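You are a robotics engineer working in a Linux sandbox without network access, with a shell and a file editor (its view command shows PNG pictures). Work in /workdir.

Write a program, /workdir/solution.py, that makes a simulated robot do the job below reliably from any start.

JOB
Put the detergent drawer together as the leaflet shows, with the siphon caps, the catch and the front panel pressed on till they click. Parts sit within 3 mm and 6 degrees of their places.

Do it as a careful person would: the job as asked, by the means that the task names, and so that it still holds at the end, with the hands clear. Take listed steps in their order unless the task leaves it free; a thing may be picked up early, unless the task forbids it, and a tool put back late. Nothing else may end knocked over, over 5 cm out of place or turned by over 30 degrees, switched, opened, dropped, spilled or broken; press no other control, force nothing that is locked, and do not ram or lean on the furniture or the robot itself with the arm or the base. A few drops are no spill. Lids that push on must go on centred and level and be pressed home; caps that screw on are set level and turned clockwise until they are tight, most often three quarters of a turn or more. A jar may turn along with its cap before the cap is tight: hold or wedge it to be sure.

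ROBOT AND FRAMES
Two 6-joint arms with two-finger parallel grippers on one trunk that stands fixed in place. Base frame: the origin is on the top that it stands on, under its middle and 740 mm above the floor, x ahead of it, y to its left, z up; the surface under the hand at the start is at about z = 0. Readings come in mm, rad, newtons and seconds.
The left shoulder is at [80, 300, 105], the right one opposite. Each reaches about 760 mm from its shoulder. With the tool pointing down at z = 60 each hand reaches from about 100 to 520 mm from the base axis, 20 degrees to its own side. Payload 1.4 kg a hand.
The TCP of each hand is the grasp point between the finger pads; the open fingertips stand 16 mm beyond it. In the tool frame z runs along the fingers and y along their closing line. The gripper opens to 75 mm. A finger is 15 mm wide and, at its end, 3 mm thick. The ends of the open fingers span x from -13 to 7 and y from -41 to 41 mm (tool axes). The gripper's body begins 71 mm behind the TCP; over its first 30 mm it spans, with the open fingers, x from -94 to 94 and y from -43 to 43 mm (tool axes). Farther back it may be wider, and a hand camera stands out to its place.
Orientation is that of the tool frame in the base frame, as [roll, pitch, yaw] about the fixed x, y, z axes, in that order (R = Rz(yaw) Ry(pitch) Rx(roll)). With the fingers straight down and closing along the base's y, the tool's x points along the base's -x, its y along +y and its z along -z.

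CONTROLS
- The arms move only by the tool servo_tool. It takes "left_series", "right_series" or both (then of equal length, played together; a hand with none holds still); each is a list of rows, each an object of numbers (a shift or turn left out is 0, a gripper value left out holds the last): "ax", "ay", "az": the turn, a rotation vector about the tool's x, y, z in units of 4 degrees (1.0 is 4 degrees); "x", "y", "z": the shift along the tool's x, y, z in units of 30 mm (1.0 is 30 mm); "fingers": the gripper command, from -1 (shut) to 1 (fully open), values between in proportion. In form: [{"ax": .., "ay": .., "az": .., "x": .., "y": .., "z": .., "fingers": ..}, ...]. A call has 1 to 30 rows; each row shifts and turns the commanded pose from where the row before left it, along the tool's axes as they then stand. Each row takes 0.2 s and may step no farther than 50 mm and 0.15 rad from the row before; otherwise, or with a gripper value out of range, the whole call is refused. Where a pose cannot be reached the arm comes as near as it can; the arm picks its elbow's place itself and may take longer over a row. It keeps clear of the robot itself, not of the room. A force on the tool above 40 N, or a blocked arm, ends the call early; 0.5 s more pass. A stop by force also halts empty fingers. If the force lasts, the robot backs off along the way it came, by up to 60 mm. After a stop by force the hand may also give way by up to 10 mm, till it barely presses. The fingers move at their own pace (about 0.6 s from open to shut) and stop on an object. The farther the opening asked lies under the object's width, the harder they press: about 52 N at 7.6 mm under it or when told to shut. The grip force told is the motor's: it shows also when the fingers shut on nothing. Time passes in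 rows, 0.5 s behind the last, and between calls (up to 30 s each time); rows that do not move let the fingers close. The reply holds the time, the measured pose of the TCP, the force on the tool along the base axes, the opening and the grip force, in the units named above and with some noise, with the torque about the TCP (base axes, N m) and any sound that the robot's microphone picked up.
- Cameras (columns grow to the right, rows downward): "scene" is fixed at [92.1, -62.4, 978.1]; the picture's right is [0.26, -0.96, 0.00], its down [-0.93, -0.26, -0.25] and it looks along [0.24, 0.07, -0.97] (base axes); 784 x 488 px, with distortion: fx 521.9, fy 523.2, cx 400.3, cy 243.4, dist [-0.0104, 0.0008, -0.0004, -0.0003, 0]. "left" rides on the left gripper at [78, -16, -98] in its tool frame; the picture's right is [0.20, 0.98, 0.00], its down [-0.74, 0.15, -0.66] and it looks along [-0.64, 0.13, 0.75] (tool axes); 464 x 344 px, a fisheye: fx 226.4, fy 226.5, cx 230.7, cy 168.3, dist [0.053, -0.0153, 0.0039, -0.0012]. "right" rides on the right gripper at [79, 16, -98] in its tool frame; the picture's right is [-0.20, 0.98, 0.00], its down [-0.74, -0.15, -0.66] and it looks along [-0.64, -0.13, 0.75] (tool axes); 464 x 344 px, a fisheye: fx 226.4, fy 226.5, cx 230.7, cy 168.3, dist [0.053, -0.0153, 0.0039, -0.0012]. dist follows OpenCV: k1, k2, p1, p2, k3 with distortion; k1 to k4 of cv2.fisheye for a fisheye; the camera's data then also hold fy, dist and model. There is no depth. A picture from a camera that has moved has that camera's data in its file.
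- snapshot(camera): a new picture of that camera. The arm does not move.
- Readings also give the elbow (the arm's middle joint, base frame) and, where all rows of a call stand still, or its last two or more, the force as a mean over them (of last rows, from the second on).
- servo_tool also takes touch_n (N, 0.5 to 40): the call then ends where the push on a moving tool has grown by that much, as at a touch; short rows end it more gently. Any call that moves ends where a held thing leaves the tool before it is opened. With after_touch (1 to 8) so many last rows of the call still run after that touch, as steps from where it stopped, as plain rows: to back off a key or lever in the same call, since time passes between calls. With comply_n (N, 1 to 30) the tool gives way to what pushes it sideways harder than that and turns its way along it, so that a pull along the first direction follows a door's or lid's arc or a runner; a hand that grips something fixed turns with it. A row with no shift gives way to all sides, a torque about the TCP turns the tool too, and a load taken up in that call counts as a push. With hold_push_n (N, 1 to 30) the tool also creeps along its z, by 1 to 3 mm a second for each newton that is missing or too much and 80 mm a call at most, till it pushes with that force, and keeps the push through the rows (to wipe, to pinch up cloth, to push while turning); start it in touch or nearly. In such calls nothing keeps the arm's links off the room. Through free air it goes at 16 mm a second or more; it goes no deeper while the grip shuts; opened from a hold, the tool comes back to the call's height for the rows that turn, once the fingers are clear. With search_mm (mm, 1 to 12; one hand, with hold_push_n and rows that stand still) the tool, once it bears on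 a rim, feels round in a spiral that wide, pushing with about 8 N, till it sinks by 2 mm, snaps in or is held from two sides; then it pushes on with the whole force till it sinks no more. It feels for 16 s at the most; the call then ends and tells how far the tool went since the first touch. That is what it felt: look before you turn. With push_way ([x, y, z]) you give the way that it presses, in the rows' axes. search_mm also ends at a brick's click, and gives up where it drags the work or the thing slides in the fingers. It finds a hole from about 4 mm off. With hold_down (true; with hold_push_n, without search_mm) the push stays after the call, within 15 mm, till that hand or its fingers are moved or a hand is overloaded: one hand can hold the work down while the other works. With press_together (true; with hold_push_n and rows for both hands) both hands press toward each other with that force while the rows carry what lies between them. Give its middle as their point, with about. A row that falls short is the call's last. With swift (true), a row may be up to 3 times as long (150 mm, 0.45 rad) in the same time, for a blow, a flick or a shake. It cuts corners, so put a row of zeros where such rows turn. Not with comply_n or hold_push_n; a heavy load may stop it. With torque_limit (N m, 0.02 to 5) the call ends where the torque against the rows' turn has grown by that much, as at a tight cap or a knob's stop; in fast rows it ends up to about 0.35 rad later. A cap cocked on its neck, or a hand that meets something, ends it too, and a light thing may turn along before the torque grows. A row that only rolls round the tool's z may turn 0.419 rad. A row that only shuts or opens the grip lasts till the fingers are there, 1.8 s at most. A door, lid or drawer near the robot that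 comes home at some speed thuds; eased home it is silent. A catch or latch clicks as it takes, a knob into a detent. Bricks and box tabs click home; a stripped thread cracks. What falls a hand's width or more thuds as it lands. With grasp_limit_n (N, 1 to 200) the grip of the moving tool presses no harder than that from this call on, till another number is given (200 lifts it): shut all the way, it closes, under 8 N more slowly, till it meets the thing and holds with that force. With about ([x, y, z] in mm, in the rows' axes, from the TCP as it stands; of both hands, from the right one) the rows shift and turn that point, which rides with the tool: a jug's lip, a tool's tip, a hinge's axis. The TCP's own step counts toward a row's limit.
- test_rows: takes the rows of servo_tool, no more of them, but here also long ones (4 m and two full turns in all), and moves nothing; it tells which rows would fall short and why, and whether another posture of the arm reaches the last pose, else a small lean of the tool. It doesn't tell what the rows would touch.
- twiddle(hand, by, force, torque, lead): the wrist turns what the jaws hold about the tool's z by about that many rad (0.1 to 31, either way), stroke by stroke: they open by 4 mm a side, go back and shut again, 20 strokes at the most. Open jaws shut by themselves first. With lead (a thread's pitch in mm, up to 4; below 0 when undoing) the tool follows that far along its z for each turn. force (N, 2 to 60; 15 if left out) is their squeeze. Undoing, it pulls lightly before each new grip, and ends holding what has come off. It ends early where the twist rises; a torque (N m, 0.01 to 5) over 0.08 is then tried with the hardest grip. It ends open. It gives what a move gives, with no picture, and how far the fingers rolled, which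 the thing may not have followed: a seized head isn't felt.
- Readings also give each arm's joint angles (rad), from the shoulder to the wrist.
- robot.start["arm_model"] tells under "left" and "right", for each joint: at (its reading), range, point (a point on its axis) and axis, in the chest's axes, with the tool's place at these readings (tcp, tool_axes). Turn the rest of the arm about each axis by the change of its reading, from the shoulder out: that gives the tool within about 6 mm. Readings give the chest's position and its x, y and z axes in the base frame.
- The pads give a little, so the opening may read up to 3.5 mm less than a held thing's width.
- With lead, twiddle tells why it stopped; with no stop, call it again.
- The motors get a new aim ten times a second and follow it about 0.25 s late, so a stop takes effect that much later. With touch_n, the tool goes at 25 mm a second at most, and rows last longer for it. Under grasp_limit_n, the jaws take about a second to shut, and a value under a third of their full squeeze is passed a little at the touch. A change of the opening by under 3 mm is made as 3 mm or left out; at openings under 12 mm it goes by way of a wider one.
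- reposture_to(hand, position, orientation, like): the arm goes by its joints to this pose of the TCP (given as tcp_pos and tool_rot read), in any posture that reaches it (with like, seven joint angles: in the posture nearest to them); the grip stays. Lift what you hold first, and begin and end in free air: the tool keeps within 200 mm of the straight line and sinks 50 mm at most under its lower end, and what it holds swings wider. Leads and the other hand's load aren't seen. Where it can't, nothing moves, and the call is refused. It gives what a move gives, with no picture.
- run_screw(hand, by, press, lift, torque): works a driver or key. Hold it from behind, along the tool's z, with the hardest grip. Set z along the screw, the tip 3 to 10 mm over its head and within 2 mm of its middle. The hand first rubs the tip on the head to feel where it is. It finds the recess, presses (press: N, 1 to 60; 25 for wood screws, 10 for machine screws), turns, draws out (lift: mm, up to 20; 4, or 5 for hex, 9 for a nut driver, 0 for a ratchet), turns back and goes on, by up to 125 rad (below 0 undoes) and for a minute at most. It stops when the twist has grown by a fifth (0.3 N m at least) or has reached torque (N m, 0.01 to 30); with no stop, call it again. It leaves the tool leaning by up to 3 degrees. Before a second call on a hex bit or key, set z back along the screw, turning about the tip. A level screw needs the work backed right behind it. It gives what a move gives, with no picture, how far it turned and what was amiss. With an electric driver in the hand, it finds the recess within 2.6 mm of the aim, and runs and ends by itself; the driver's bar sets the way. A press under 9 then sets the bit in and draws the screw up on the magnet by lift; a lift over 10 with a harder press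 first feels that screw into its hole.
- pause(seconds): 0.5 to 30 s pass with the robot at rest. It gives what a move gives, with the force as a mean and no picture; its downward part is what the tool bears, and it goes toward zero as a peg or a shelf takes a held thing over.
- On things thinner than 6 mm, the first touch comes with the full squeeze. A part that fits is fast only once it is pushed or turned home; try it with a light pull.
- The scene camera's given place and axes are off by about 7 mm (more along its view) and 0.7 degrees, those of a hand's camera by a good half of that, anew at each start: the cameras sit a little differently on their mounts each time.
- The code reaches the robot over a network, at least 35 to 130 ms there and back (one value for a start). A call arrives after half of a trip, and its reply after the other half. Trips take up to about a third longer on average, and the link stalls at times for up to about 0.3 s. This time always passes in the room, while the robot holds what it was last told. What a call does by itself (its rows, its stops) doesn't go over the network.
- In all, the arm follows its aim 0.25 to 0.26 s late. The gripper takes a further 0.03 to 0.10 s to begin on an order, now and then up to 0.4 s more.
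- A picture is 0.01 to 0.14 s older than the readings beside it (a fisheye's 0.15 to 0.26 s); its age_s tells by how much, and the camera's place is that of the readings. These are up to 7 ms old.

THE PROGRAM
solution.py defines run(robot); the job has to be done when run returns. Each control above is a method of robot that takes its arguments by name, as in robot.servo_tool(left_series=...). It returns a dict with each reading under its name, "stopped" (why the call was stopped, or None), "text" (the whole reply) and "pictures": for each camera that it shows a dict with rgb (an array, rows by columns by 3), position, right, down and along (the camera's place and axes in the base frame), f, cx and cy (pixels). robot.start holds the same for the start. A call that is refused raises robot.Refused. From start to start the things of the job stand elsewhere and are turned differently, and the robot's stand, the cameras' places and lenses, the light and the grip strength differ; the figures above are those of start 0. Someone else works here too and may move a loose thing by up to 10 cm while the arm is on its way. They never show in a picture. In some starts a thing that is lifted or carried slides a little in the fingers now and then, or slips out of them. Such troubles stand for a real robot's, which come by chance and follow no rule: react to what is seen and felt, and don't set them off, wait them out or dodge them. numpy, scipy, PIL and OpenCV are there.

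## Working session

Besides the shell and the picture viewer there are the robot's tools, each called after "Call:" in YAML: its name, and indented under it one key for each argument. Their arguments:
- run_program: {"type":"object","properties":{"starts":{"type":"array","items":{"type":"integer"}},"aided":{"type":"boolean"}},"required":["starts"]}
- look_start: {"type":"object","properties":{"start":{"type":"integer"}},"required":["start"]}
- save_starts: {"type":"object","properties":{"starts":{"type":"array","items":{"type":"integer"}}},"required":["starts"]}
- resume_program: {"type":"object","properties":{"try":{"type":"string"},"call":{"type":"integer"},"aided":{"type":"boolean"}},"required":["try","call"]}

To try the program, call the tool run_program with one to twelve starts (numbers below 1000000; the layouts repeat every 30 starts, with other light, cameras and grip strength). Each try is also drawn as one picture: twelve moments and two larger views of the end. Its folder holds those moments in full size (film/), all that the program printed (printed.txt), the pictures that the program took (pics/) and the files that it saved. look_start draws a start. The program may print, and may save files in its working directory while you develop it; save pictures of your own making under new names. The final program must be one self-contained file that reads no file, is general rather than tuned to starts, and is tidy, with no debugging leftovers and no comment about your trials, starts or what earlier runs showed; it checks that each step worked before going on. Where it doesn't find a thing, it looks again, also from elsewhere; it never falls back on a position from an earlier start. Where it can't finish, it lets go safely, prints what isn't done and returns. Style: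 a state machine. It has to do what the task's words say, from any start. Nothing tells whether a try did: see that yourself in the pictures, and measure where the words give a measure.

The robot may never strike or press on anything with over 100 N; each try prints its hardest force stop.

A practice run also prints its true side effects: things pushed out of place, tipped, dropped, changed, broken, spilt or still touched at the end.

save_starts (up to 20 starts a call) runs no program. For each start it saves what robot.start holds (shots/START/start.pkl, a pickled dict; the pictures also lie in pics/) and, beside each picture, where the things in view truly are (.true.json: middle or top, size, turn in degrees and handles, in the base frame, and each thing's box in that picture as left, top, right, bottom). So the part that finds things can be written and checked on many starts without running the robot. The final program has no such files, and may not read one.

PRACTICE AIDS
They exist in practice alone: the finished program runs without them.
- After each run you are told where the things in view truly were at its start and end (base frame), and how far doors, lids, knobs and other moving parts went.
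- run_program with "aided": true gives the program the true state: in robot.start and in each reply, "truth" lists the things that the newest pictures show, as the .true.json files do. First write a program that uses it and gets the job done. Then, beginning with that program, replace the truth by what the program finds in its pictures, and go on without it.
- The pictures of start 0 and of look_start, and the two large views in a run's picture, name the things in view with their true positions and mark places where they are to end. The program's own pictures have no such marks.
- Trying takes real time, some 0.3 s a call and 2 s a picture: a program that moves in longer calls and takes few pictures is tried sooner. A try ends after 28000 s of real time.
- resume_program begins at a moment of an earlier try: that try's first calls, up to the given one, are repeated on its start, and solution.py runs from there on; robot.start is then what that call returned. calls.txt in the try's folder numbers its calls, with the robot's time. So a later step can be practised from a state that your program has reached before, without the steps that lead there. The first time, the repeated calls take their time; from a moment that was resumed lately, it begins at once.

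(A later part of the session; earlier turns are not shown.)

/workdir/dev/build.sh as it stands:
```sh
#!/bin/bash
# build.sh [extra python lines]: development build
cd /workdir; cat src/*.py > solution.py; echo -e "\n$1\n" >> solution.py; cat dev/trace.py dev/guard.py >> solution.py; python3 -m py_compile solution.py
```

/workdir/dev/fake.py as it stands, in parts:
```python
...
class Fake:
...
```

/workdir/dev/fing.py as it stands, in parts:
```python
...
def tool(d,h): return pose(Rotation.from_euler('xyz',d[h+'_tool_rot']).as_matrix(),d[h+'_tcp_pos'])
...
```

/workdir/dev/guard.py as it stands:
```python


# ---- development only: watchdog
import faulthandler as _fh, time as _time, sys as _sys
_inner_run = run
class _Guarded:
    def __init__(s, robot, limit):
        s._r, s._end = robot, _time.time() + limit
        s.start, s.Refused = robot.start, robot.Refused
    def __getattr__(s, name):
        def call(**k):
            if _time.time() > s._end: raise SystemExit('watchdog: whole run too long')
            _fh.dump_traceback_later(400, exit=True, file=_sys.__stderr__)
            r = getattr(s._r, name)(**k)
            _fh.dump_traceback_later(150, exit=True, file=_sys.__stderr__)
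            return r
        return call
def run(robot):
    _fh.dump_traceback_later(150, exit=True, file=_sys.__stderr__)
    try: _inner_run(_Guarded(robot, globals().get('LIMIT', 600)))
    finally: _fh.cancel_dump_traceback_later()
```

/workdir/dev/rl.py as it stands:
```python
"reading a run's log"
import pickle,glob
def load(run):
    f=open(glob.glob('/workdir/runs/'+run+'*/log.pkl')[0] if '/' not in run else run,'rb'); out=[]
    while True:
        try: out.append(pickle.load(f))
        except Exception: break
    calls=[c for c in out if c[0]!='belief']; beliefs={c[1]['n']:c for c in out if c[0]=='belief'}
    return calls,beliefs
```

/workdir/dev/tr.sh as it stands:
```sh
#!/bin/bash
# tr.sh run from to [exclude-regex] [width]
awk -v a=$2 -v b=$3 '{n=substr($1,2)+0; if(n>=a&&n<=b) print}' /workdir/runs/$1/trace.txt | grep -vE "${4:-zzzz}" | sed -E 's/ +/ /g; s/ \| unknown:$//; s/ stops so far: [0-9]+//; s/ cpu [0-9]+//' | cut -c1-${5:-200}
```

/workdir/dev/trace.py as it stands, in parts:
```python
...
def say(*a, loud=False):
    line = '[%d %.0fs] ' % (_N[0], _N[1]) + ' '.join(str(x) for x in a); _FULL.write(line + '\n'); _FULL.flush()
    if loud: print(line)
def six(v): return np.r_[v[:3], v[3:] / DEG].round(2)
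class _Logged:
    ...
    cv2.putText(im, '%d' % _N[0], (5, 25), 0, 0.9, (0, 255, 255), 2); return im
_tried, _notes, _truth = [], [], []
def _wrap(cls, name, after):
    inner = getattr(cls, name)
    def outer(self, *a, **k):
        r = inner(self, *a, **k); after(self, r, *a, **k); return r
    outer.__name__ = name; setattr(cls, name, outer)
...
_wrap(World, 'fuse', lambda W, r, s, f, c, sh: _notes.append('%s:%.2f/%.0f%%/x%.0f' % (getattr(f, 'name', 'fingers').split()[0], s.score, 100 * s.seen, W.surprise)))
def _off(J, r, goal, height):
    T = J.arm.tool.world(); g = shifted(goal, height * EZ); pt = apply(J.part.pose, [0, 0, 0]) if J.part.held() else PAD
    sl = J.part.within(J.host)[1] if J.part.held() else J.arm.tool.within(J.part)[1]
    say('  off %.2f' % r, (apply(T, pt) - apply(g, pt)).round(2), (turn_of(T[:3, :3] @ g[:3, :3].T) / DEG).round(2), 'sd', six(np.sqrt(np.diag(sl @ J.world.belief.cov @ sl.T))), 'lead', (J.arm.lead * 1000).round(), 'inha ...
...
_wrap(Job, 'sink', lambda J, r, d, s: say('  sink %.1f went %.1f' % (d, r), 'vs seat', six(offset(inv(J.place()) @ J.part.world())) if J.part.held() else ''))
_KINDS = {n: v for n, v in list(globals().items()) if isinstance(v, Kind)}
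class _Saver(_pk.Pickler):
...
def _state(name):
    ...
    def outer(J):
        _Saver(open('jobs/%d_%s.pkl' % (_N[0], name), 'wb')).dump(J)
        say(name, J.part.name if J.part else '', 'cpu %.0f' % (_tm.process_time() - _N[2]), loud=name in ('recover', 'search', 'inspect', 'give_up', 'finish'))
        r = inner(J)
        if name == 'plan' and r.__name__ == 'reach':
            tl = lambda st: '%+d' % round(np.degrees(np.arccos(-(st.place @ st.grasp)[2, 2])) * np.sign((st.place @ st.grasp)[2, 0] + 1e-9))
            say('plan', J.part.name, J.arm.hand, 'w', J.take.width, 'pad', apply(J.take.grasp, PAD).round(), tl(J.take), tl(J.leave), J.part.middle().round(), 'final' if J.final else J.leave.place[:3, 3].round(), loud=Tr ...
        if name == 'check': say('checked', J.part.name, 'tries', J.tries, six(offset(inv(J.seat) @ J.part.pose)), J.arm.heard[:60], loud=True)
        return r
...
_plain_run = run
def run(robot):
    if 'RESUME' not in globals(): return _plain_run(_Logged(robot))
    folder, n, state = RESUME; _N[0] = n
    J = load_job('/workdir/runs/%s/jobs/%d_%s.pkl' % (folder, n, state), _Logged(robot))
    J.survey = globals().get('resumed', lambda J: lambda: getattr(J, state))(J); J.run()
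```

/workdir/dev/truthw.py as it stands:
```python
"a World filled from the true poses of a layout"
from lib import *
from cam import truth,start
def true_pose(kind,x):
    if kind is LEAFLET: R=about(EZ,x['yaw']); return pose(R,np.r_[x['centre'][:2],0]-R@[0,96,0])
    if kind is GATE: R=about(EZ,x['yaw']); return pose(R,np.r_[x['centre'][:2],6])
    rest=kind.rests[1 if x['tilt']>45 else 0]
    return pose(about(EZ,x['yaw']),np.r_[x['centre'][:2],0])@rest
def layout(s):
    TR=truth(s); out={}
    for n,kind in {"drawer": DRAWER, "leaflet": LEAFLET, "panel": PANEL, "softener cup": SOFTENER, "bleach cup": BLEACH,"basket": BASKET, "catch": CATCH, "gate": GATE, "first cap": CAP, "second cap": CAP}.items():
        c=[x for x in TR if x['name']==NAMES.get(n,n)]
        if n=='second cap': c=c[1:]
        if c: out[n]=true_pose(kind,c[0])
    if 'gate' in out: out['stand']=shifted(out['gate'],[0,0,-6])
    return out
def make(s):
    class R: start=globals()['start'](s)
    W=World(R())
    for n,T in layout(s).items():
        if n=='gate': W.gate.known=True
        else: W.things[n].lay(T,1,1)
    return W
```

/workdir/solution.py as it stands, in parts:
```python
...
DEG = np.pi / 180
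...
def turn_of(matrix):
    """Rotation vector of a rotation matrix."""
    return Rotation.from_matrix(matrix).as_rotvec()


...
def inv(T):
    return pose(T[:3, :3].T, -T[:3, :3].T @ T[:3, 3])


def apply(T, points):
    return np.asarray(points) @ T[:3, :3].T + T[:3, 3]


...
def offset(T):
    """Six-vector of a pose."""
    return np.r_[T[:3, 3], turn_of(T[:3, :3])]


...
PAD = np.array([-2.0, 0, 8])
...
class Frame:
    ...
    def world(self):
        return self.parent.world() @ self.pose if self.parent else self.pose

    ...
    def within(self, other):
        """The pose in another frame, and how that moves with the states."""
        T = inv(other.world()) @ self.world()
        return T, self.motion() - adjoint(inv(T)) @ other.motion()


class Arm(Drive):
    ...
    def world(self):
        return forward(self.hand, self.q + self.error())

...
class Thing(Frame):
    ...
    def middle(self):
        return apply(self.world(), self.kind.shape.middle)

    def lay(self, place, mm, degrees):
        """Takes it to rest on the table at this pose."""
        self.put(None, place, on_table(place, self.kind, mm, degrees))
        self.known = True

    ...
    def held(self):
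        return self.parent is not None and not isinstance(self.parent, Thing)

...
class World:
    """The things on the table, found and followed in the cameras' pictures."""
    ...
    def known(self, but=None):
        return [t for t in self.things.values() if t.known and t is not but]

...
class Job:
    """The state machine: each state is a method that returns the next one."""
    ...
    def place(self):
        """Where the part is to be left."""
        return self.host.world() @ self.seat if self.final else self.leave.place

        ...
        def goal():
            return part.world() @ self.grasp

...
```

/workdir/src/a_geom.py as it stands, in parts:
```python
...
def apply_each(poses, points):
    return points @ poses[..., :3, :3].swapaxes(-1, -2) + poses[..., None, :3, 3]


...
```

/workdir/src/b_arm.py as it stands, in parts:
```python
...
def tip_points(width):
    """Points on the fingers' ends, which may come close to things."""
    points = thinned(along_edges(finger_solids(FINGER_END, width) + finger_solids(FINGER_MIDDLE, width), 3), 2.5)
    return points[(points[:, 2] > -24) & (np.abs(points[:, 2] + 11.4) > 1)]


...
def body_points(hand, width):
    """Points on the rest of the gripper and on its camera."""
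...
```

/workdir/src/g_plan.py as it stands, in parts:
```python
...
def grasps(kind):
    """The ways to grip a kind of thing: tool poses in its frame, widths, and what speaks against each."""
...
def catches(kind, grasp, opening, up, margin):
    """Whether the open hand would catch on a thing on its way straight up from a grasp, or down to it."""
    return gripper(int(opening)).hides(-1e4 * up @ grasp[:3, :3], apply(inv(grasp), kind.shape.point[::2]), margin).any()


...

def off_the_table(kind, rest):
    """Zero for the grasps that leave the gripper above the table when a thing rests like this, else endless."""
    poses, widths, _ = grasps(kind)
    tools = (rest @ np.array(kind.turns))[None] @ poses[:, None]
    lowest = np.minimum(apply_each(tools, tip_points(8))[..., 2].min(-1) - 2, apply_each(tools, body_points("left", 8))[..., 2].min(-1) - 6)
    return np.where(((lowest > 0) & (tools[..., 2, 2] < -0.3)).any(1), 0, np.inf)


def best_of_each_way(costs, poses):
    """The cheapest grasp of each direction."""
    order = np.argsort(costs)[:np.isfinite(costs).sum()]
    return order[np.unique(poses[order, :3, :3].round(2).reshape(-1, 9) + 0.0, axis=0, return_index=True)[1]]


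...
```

```bash
cd /workdir; python3 - <<'E'
p='src/g_plan.py'; s=open(p).read()
old=s[s.index("def off_the_table"):s.index("def best_of_each_way")]
new='''def off_the_table(kind, rest):
    """Zero for the grasps that can be had when a thing rests on the table like this, else endless."""
    poses, widths, _ = grasps(kind)
    turned = rest @ np.array(kind.turns)
    tools = turned[None] @ poses[:, None]
    lowest = np.minimum(apply_each(tools, tip_points(8))[..., 2].min(-1) - 2, apply_each(tools, body_points("left", 8))[..., 2].min(-1) - 6)
    above = (lowest > 0) & (tools[..., 2, 2] < -0.3)
    free = [any(not catches(kind, G, width + 8, T[2, :3], 0.2) for T in turned[i]) for G, width, i in zip(poses, widths, above)]
    return np.where(free, 0, np.inf)


'''
s=s.replace(old,new)
open(p,'w').write(s)
E
cd dev; (timeout 550 python3 fake.py 'range(0,15)' > /tmp/f1.txt 2>&1 &); timeout 550 python3 fake.py 'range(15,30)' > /tmp/f2.txt 2>&1; sleep 25; cut -c1-200 /tmp/f1.txt /tmp/f2.txt
```

```text
0 rows 1727 calls 180 pics 104 sim 453 cpu 15 nohelper:gate
1 rows 1697 calls 192 pics 114 sim 455 cpu 12
2 rows 1918 calls 207 pics 123 sim 508 cpu 12
3 rows 1652 calls 179 pics 107 sim 438 cpu 10
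4 rows 1748 calls 192 pics 112 sim 465 cpu 11 nohelper:gate
5 rows 1522 calls 176 pics 104 sim 410 cpu 9 nohelper:gate
6 rows 1499 calls 161 pics 98 sim 396 cpu 9 nohelper:first cap
7 rows 1812 calls 194 pics 115 sim 479 cpu 11
8 rows 1577 calls 163 pics 98 sim 413 cpu 8 nohelper:panel
9 rows 1577 calls 176 pics 105 sim 421 cpu 9 nohelper:panel
10 rows 1616 calls 175 pics 102 sim 428 cpu 9 nohelper:panel nohelper:catch nohelper:gate
11 rows 1569 calls 176 pics 105 sim 419 cpu 9 nohelper:first cap
12 rows 1794 calls 192 pics 115 sim 474 cpu 10
13 rows 1881 calls 206 pics 120 sim 500 cpu 14 nohelper:second cap
14 rows 1545 calls 164 pics 101 sim 407 cpu 9
15 rows 1746 calls 183 pics 108 sim 459 cpu 16
16 rows 1789 calls 193 pics 115 sim 474 cpu 12
17 rows 1233 calls 141 pics 80 sim 331 cpu 8 nohelper:catch nohelper:gate nohelper:bleach cup nohelper:softener cup nohelper:second cap
18 rows 1576 calls 176 pics 105 sim 421 cpu 10 nohelper:catch
19 rows 1425 calls 158 pics 93 sim 380 cpu 10 nohelper:catch nohelper:basket nohelper:first cap
20 rows 1631 calls 178 pics 105 sim 433 cpu 9 nohelper:first cap
21 rows 1602 calls 175 pics 104 sim 425 cpu 10 nohelper:softener cup
22 rows 1515 calls 164 pics 98 sim 401 cpu 8 nohelper:basket
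23 rows 1398 calls 150 pics 93 sim 370 cpu 7
24 rows 1483 calls 162 pics 95 sim 394 cpu 8 nohelper:panel nohelper:softener cup
25 rows 1523 calls 164 pics 97 sim 403 cpu 8 nohelper:softener cup
26 rows 1722 calls 190 pics 111 sim 458 cpu 11 nohelper:gate
27 rows 1592 calls 175 pics 100 sim 423 cpu 9 nohelper:panel nohelper:gate nohelper:first cap
28 rows 1580 calls 176 pics 101 sim 422 cpu 9 nohelper:basket nohelper:softener cup
29 rows 1697 calls 178 pics 104 sim 446 cpu 10 nohelper:softener cup
```

```bash
cd /workdir/dev; python3 - <<'E'
from rl import *
C,B=load('012_start0')
for c in C[100:140]:
    if c[0]=='snapshot':
        for x in c[2]['truth']: print(x)
        print(c[2]['text']); break
E
ls ../runs | tr '\n' ' '; ./tr.sh 012_start0 85 110 zzz 220
```

```text
{'name': 'detergent drawer', 'centre': [278.0, 41.0, 23.0], 'size': [144.0, 240.0, 46.0], 'yaw': -73.0, 'tilt': 0, 'foot_top_z': [0.0, 46.0]}
{'name': 'softener cup', 'centre': [57.0, -114.0, 28.0], 'size': [50.0, 76.0, 56.0], 'yaw': -145.0, 'tilt': 0, 'foot_top_z': [0.0, 56.0]}
{'name': 'bleach cup', 'centre': [472.0, -24.0, 28.0], 'size': [50.0, 60.0, 56.0], 'yaw': -19.0, 'tilt': 0, 'foot_top_z': [0.0, 56.0]}
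{'name': 'tablet basket', 'centre': [310.0, 374.0, 28.0], 'size': [50.0, 46.0, 56.0], 'yaw': 64.0, 'tilt': 0, 'foot_top_z': [0.0, 56.0]}
{'name': 'liquid gate', 'centre': [348.0, -260.0, 37.0], 'size': [64.0, 12.0, 62.0], 'yaw': -90.0, 'tilt': 3, 'foot_top_z': [6.0, 68.0]}
{'name': 'siphon cap', 'centre': [241.0, -213.0, 34.0], 'size': [30.0, 30.0, 67.0], 'yaw': -108.0, 'tilt': 0, 'foot_top_z': [0.0, 67.0]}
{'name': 'siphon cap', 'centre': [347.0, -171.0, 14.0], 'size': [30.0, 30.0, 67.0], 'yaw': -56.0, 'tilt': 86, 'foot_top_z': [-3.0, 31.0]}
{'name': 'release catch', 'centre': [375.0, 34.0, 63.0], 'size': [20.0, 30.0, 28.0], 'yaw': -72.0, 'tilt': 1, 'foot_top_z': [49.0, 78.0]}
{'name': 'drawer front panel', 'centre': [234.0, 243.0, 15.0], 'size': [170.0, 29.0, 72.0], 'yaw': 159.0, 'tilt': 90, 'foot_top_z': [0.0, 29.0]}
{'name': 'detergent drawer leaflet', 'centre': [654.0, 38.0, 133.0], 'size': [420.0, 193.0, 265.0], 'yaw': -93.0, 'tilt': 0, 'foot_top_z': [0.0, 265.0]}
taken
002_start1 004_start17 005_start17 006_start25 007_start27 008_start1 009_start30 009_start37 009_start38 009_start43 010_start30 010_start60 011_start30 011_start60 012_start0 012_start1 012_start23 013_start0 014_start0 015_start0 016_start100 016_start101 016_start102 016_start103 016_start104 016_start105 016_start106 016_start107 016_start108 016_start109 016_start110 016_start111 [85 152s] servo l 19 rows [321.2, 163.7, 208.7] F [2.1, -1.0, 3.2] w 0.0 38.8
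[86 154s] servo r 9 rows [375.0, 33.9, 82.5] F [8.4, 8.0, 3.5] w 19.2 51.7
[87 154s] look right drawer:0.90/43%/x13 catch:0.72/45%/x1
[87 154s] vs truth drawer(7 -2 0 t0/0 y-73/-73) catch(9 -1 -2 t1/1 y108/-72)
[88 154s] look left drawer:0.89/89%/x15 catch:0.59/49%/x11
[88 154s] vs truth drawer(6 -2 0 t0/0 y-73/-73) catch(8 -2 -2 t1/1 y108/-72)
[88 154s] off 2.40 [-1.74 0.47 -4.52] [-0.69 0.55 0.41] sd [0.22 0.34 0.31 0.39 0.34 0.43] lead [ -3. -17. 4. 3. -1. -5.] inhand [ 1.63 -0.03 -0.72 0.49 -0. 1.43]
[89 157s] servo r 9 rows [376.6, 33.2, 85.6] F [9.5, 9.0, 2.4] w 19.2 51.5
[90 157s] look right drawer:0.93/43%/x2 catch:0.78/67%/x1
[90 157s] vs truth drawer(6 -2 0 t0/0 y-73/-73) catch(8 -2 -1 t0/1 y108/-72)
[91 157s] look left drawer:0.89/92%/x5 catch:0.61/70%/x4
[91 157s] vs truth drawer(6 -2 0 t0/0 y-73/-73) catch(7 -2 -1 t0/1 y108/-72)
[91 157s] off 0.36 [-0.09 0.05 -1.08] [-0.06 -0.05 0.17] sd [0.2 0.27 0.26 0.32 0.29 0.36] lead [ -3. -16. -4. 12. -1. -2.] inhand [ 1.71 -0.03 -0.88 0.6 -0.01 1.52]
[91 157s] insert catch
[92 160s] servo r 8 rows [377.2, 34.5, 82.2] F [6.6, 8.3, 3.9] w 19.2 52.1
[92 160s] sink 9.4 went 3.3 vs seat [ 1.31 -1.34 15.16 -0.8 -0.26 0.24]
[93 162s] servo r 7 rows [380.7, 38.0, 131.8] F [-8.1, -8.9, -4.5] w 19.2 51.7
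[93 162s] align catch
[94 163s] servo r 4 rows [379.6, 34.4, 94.0] F [6.7, 7.5, 2.6] w 19.2 51.7
[95 167s] servo l 15 rows [379.4, 187.5, 135.7] F [-5.1, -3.6, -3.1] w 0.0 38.8
[96 169s] servo r 9 rows [377.9, 36.2, 82.9] F [8.0, 8.1, 2.3] w 19.2 52.1
[97 169s] look right drawer:0.91/44%/x1 catch:0.74/54%/x2
[97 169s] vs truth drawer(6 -2 0 t0/0 y-73/-73) catch(8 -3 -1 t0/0 y108/-72)
[98 169s] look left drawer:0.75/40%/x5 catch:0.63/59%/x9
[98 169s] vs truth drawer(6 -2 0 t0/0 y-73/-73) catch(7 -3 -1 t0/0 y108/-72)
[98 169s] off 3.12 [ 1.09 2.64 -3.79] [-0.3 -0.17 0.19] sd [0.2 0.24 0.25 0.28 0.27 0.34] lead [ -4. -14. -1. 13. -5. -2.] inhand [ 1.79 -0.02 -1.03 0.59 0.04 1.49]
[99 172s] servo r 9 rows [376.0, 33.6, 85.9] F [7.5, 8.6, 2.6] w 19.2 52.0
[100 172s] look right drawer:0.92/43%/x1 catch:0.78/68%/x2
[100 172s] vs truth drawer(6 -2 0 t0/0 y-73/-73) catch(7 -2 -1 t0/1 y107/-72)
[101 172s] look left drawer:0.77/40%/x2 catch:0.72/67%/x11
[101 172s] vs truth drawer(6 -2 0 t0/0 y-73/-73) catch(7 -2 -1 t0/1 y107/-72)
[101 172s] off 1.21 [-1.11 0.39 -0.59] [-0.12 0.21 0.07] sd [0.19 0.21 0.22 0.25 0.24 0.3 ] lead [ -6. -16. -0. 11. -4. -2.] inhand [ 1.83 -0.01 -1.13 0.65 0.09 1.46]
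[102 174s] servo r 9 rows [377.0, 31.2, 85.3] F [7.6, 8.1, 1.7] w 19.2 52.4
[103 174s] look right drawer:0.94/44%/x17 catch:0.75/68%/x3
[103 174s] vs truth drawer(6 -2 0 t0/0 y-73/-73) catch(8 -1 2 t0/1 y107/-72)
[104 174s] look left drawer:0.77/40%/x3 catch:0.75/64%/x31
[104 174s] vs truth drawer(6 -2 0 t0/0 y-73/-73) catch(5 -2 -1 t2/1 y107/-72)
[104 174s] off 1.85 [-0.85 -1.62 -0.42] [0.24 1.6 0.01] sd [0.67 0.58 0.45 1.31 1.16 1.3 ] lead [ -2. -13. -10. 14. 0. -0.] inhand [ 3.43 -0.12 -0.42 0.14 1.62 1.44]
[105 177s] servo r 9 rows [377.7, 33.7, 86.0] F [6.6, 7.5, 2.0] w 19.2 52.3
[106 177s] look right drawer:0.91/43%/x8 catch:0.76/69%/x29
[106 177s] vs truth drawer(6 -2 0 t0/0 y-73/-73) catch(7 -3 -2 t1/1 y107/-72)
[107 177s] look left drawer:0.77/39%/x2 catch:0.67/81%/x5
[107 177s] vs truth drawer(6 -2 0 t0/0 y-73/-73) catch(7 -3 -1 t1/1 y107/-72)
[107 177s] off 1.12 [ 0.97 0.34 -0.32] [-0.52 -1.28 -0.35] sd [0.26 0.27 0.27 0.48 0.46 0.53] lead [ -1. -18. -2. 11. 1. 2.] inhand [ 2.35 0.09 -1.57 1.01 0.25 1.68]
[108 180s] servo r 9 rows [377.9, 33.2, 89.8] F [7.1, 5.9, 2.3] w 19.2 52.1
[109 180s] look right drawer:0.94/44%/x1 catch:0.79/73%/x10
[109 180s] vs truth drawer(6 -2 0 t0/0 y-73/-73) catch(7 -2 -2 t1/1 y108/-72)
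[110 180s] look left drawer:0.76/40%/x4 catch:0.80/73%/x12
[110 180s] vs truth drawer(6 -2 0 t0/0 y-73/-73) catch(7 -2 -1 t1/1 y107/-72)
[110 180s] off 1.63 [1.04 0.28 3.9 ] [ 0.39 -0.65 0.06] sd [0.23 0.23 0.23 0.35 0.36 0.44] lead [ -3. -11. 0. 11. -6. 1.] inhand [ 2.26 -0.02 -1.64 0.72 0.15 1.65]
```

```bash
cd /workdir; python3 - <<'E'
p='dev/trace.py'; s=open(p).read()
a=s.index("def _off(J"); b=s.index("_KINDS =")
s=s[:a]+'''def _off(J, r, goal):
    T = J.arm.tool.world(); pt = apply(J.part.pose, [0, 0, 0]) if J.part.held() else PAD
    sl = J.part.within(J.host)[1] if J.part.held() else J.arm.tool.within(J.part)[1]
    say('  off %.2f' % r, (apply(T, pt) - apply(goal, pt)).round(2), (turn_of(T[:3, :3] @ goal[:3, :3].T) / DEG).round(2), 'sd', six(np.sqrt(np.diag(sl @ J.world.belief.cov @ sl.T))), 'lead', (J.arm.lead * 1000).round(), 'inhand', six(offset(J.part.pose @ J.grasp)) if J.part.held() else '')
_wrap(Job, 'beside', _off)
def _seat(J): return ('vs seat', six(offset(inv(J.place()) @ J.part.world()))) if J.part.held() else ()
_wrap(Job, 'sink', lambda J, r, g, h, p: say('  sink to %.1f got %.1f' % (h, r)))
_wrap(Job, 'glide', lambda J, r, a, b, p: say('  glide short by', (apply(b, PAD) - apply(J.arm.tool.world(), PAD)).round(1), *_seat(J)))
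_rib0 = ribbing
def ribbing(view, T):
    r = _rib0(view, T); say('  ribbing %.2f' % r); return r
_wrap(Job, 'travel', lambda J, r, arm, *a: r or say('  NO ROUTE', arm.hand, loud=True))
'''+s[b:]
s=s.replace("'tries', J.tries, six(offset(inv(J.seat) @ J.part.pose)), J.arm.heard[:60], loud=True)","'taps', J.taps, six(offset(inv(J.seat) @ J.part.pose)), 'click' * J.arm.clicked, r.__name__, loud=True)")
s=s.replace("loud=name in ('recover', 'search', 'inspect', 'give_up', 'finish'))","loud=name in ('recover', 'inspect', 'give_up', 'finish', 'lose', 'put_away', 'lower_here') or name == 'search' and J.part)")
s=s.replace("""J.part.middle().round(), 'final' if J.final else J.leave.place[:3, 3].round(), loud=True)""","""J.part.middle().round(), 'final' if J.final else J.leave.place[:3, 3].round())""")
s=s.replace("""        if name == 'check': say(""","""        if name == 'watch' and not J.helper: say('  nohelper')
        if name == 'check': _DONE.append('%s:%d/%d' % (J.part.name.split()[0], J.plans, J.taps)); say(""")
s=s.replace("'click' * J.arm.clicked, r.__name__, loud=True)","'click' * J.arm.clicked, r.__name__, loud=r.__name__ == 'plan')")
s=s.replace("_tried, _notes, _truth = [], [], []","_tried, _notes, _truth, _DONE = [], [], [], []")
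s=s.replace("""    if 'RESUME' not in globals(): return _plain_run(_Logged(robot))
    folder""","""    try: _run(robot)
    finally: say('plans/taps', *_DONE, loud=True)
def _run(robot):
    if 'RESUME' not in globals(): return _plain_run(_Logged(robot))
    folder""")
open(p,'w').write(s)
E
dev/build.sh "LIMIT=5400\nOVERLAYS=True"; cd dev; cat > smoke.py <<'E'
"runs the built solution.py (with tracing) on the kinematic stand-in"
import os,sys,shutil
shutil.rmtree('/tmp/smoke',ignore_errors=True); os.makedirs('/tmp/smoke'); sys.path[:0]=['/workdir','/workdir/dev']
import fake, numpy as np
os.chdir('/tmp/smoke')
import solution as S
n=int(sys.argv[1]); f=fake.Fake(n)
def look(W,arm=None,only=None):
    W.looks+=1
    for t in W.known(): t.look=W.looks
S.World.look=look; S.ribbing=fake.ribbing
class P:
    def __get__(s,o,t): return sys._getframe(1) and next((fr.f_code.co_name for fr in frames() if fr.f_code.co_name in('press','grip')),'')
def frames():
    fr=sys._getframe()
    while fr: yield fr; fr=fr.f_back
fake.Fake.state=P()
init=S.Job.__init__
def new(J,robot):
    init(J,robot); f.job=J; W=J.world
    for name,T in fake.layout(n).items():
        if name=='gate': W.gate.known=True
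        else: W.things[name].lay(T,1,1)
S.Job.__init__=new
S.run(f)
E
python3 smoke.py 0 2>&1 | tail; grep -v servo /tmp/smoke/trace.txt | sed -n 1,60p | cut -c1-170
```

```text
[178 0s] finish second cap cpu 16
[180 0s] plans/taps panel:3/2 catch:2/0 gate:1/0 basket:1/0 bleach:1/0 softener:1/0 first:1/0 second:1/0
[0 0s] survey  cpu 0
[6 0s] search  cpu 1
[6 0s] next_step  cpu 1
[6 0s] plan panel cpu 1
[6 0s] plan panel left w 11 pad [-72.  10.  28.] +15 +15 [234. 243.  14.] [251. 245.  20.]
[6 0s] reach panel cpu 3
[7 0s] grip panel cpu 3
[9 0s]   off 0.00 [ 0.  -0.  20.5] [-0. -0.  0.] sd [ 9.6  11.45  9.88  2.9   1.95  2.74] lead [  2.   2. -10.   3.   2.   2.] inhand 
[10 0s]   glide short by [-0.  0.  0.]
[10 0s]   sink to 0.3 got 0.3
[10 0s]   off 0.00 [ 0.  -0.   0.3] [-0. -0.  0.] sd [ 9.61 11.97  9.78  2.9   1.95  2.74] lead [  2.   2. -10.   3.   2.   2.] inhand 
[12 0s] carry panel cpu 3
[13 0s] set_down panel cpu 3
[15 0s]   off 0.00 [ 0.   0.  11.5] [-0. -0.  0.] sd [13.1   4.01  4.49  1.86  2.85  3.21] lead [  2.   2. -10.   3.   2.   2.] inhand [-0.08  0.    0.29 -0.    0.    0. 
[16 0s]   glide short by [-0.  0.  0.] vs seat [-0. -2.  0.  0. -0. -0.]
[16 0s]   sink to -2.0 got -2.0
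[16 0s] release panel cpu 3
[19 0s] plan panel cpu 4
[19 0s] plan panel left w 11 pad [72. 12. 28.] +45 -45 [260. 280.  15.] [340. 205.   0.]
[19 0s] reach panel cpu 4
[21 0s] grip panel cpu 4
[23 0s]   off 0.00 [ 0.   0.  20.5] [ 0. -0. -0.] sd [9.63 8.37 8.31 3.69 2.61 3.78] lead [  1.   2. -10.   2.   2.   1.] inhand 
[24 0s]   glide short by [-0.  0.  0.]
[24 0s]   sink to 0.3 got 0.3
[24 0s]   off 0.00 [ 0.  -0.   0.3] [ 0.  0. -0.] sd [9.93 8.6  8.4  3.69 2.61 3.78] lead [  1.   2. -10.   2.   2.   1.] inhand 
[26 0s] carry panel cpu 5
[27 0s] set_down panel cpu 5
[29 0s]   off 0.00 [ 0.   0.  11.5] [ 0. -0. -0.] sd [14.09 13.61 12.79  4.01  3.45  2.63] lead [  2.   2. -10.   2.   1.   2.] inhand [-0.21  0.    0.21  0.    0.   -0. 
[30 0s]   glide short by [-0. -0.  0.] vs seat [ 0.  0. -2.  0.  0. -0.]
[30 0s]   sink to -2.0 got -2.0
[30 0s] release panel cpu 5
[33 0s]   glide short by [0.3 0.2 1.2]
[34 0s] plan panel cpu 5
[34 0s] plan panel left w 20 pad [  0. -10.  64.] -15 -15 [340. 200.  36.] final
[34 0s] reach panel cpu 5
[35 0s] grip panel cpu 5
[37 0s]   off 0.00 [ 0.    0.   27.43] [-0.  0.  0.] sd [12.9  11.02 10.24  2.28  2.91  4.59] lead [  2.   2. -10.   2.   2.   2.] inhand 
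[38 0s]   glide short by [-0. -0. -0.]
[38 0s]   sink to 0.3 got 0.3
[38 0s]   off 0.00 [0.  0.  0.3] [-0.  0.  0.] sd [13.58 11.1   9.9   2.28  2.91  4.59] lead [  2.   2. -10.   2.   2.   2.] inhand 
[40 0s] carry panel cpu 5
[41 0s] watch panel cpu 5
[44 0s] hook panel cpu 6
[45 0s]   glide short by [-0. -0. -0.] vs seat [10.39 -3.5  67.53 -0.    6.    0.  ]
[46 0s]   off 0.00 [0.  0.  2.5] [-0.  0.  0.] sd [ 7.65 12.49  2.81  2.08  2.    2.91] lead [  2.   3. -10.   2.   2.   2.] inhand [ 0.08  0.    0.29  0.   -0.    0.  ]
[47 0s]   glide short by [ 0. -0. -0.] vs seat [10.4  -3.5  44.54 -0.    6.   -0.  ]
[48 0s]   glide short by [-0.5 -0.2 -0. ] vs seat [10.34  4.25 44.57  0.18  6.    0.04]
[49 0s]   glide short by [-0.7 -0.2 -0. ] vs seat [-2.64  7.05 44.57  0.25  6.01  0.05]
[50 0s]   glide short by [-0. -0.  0.] vs seat [-4.  8. 33. -0.  0.  0.]
[51 0s]   glide short by [-0.   0.  -0.7] vs seat [-3.8   8.01 26.75  0.   -0.15  0.  ]
[51 0s] lower panel cpu 6
[52 0s]   glide short by [-0.  0. -0.] vs seat [-3.8   8.01 -3.    0.   -0.15  0.  ]
[52 0s]   sink to -3.0 got -3.0
[52 0s] press panel cpu 6
[54 0s] release panel cpu 6
[57 0s] check panel cpu 6
[57 0s] checked panel taps 2 [0. 0. 0. 0. 0. 0.] click next_step
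[57 0s] next_step panel cpu 6
[57 0s] plan catch cpu 6
[57 0s] find_ribs catch cpu 6
```

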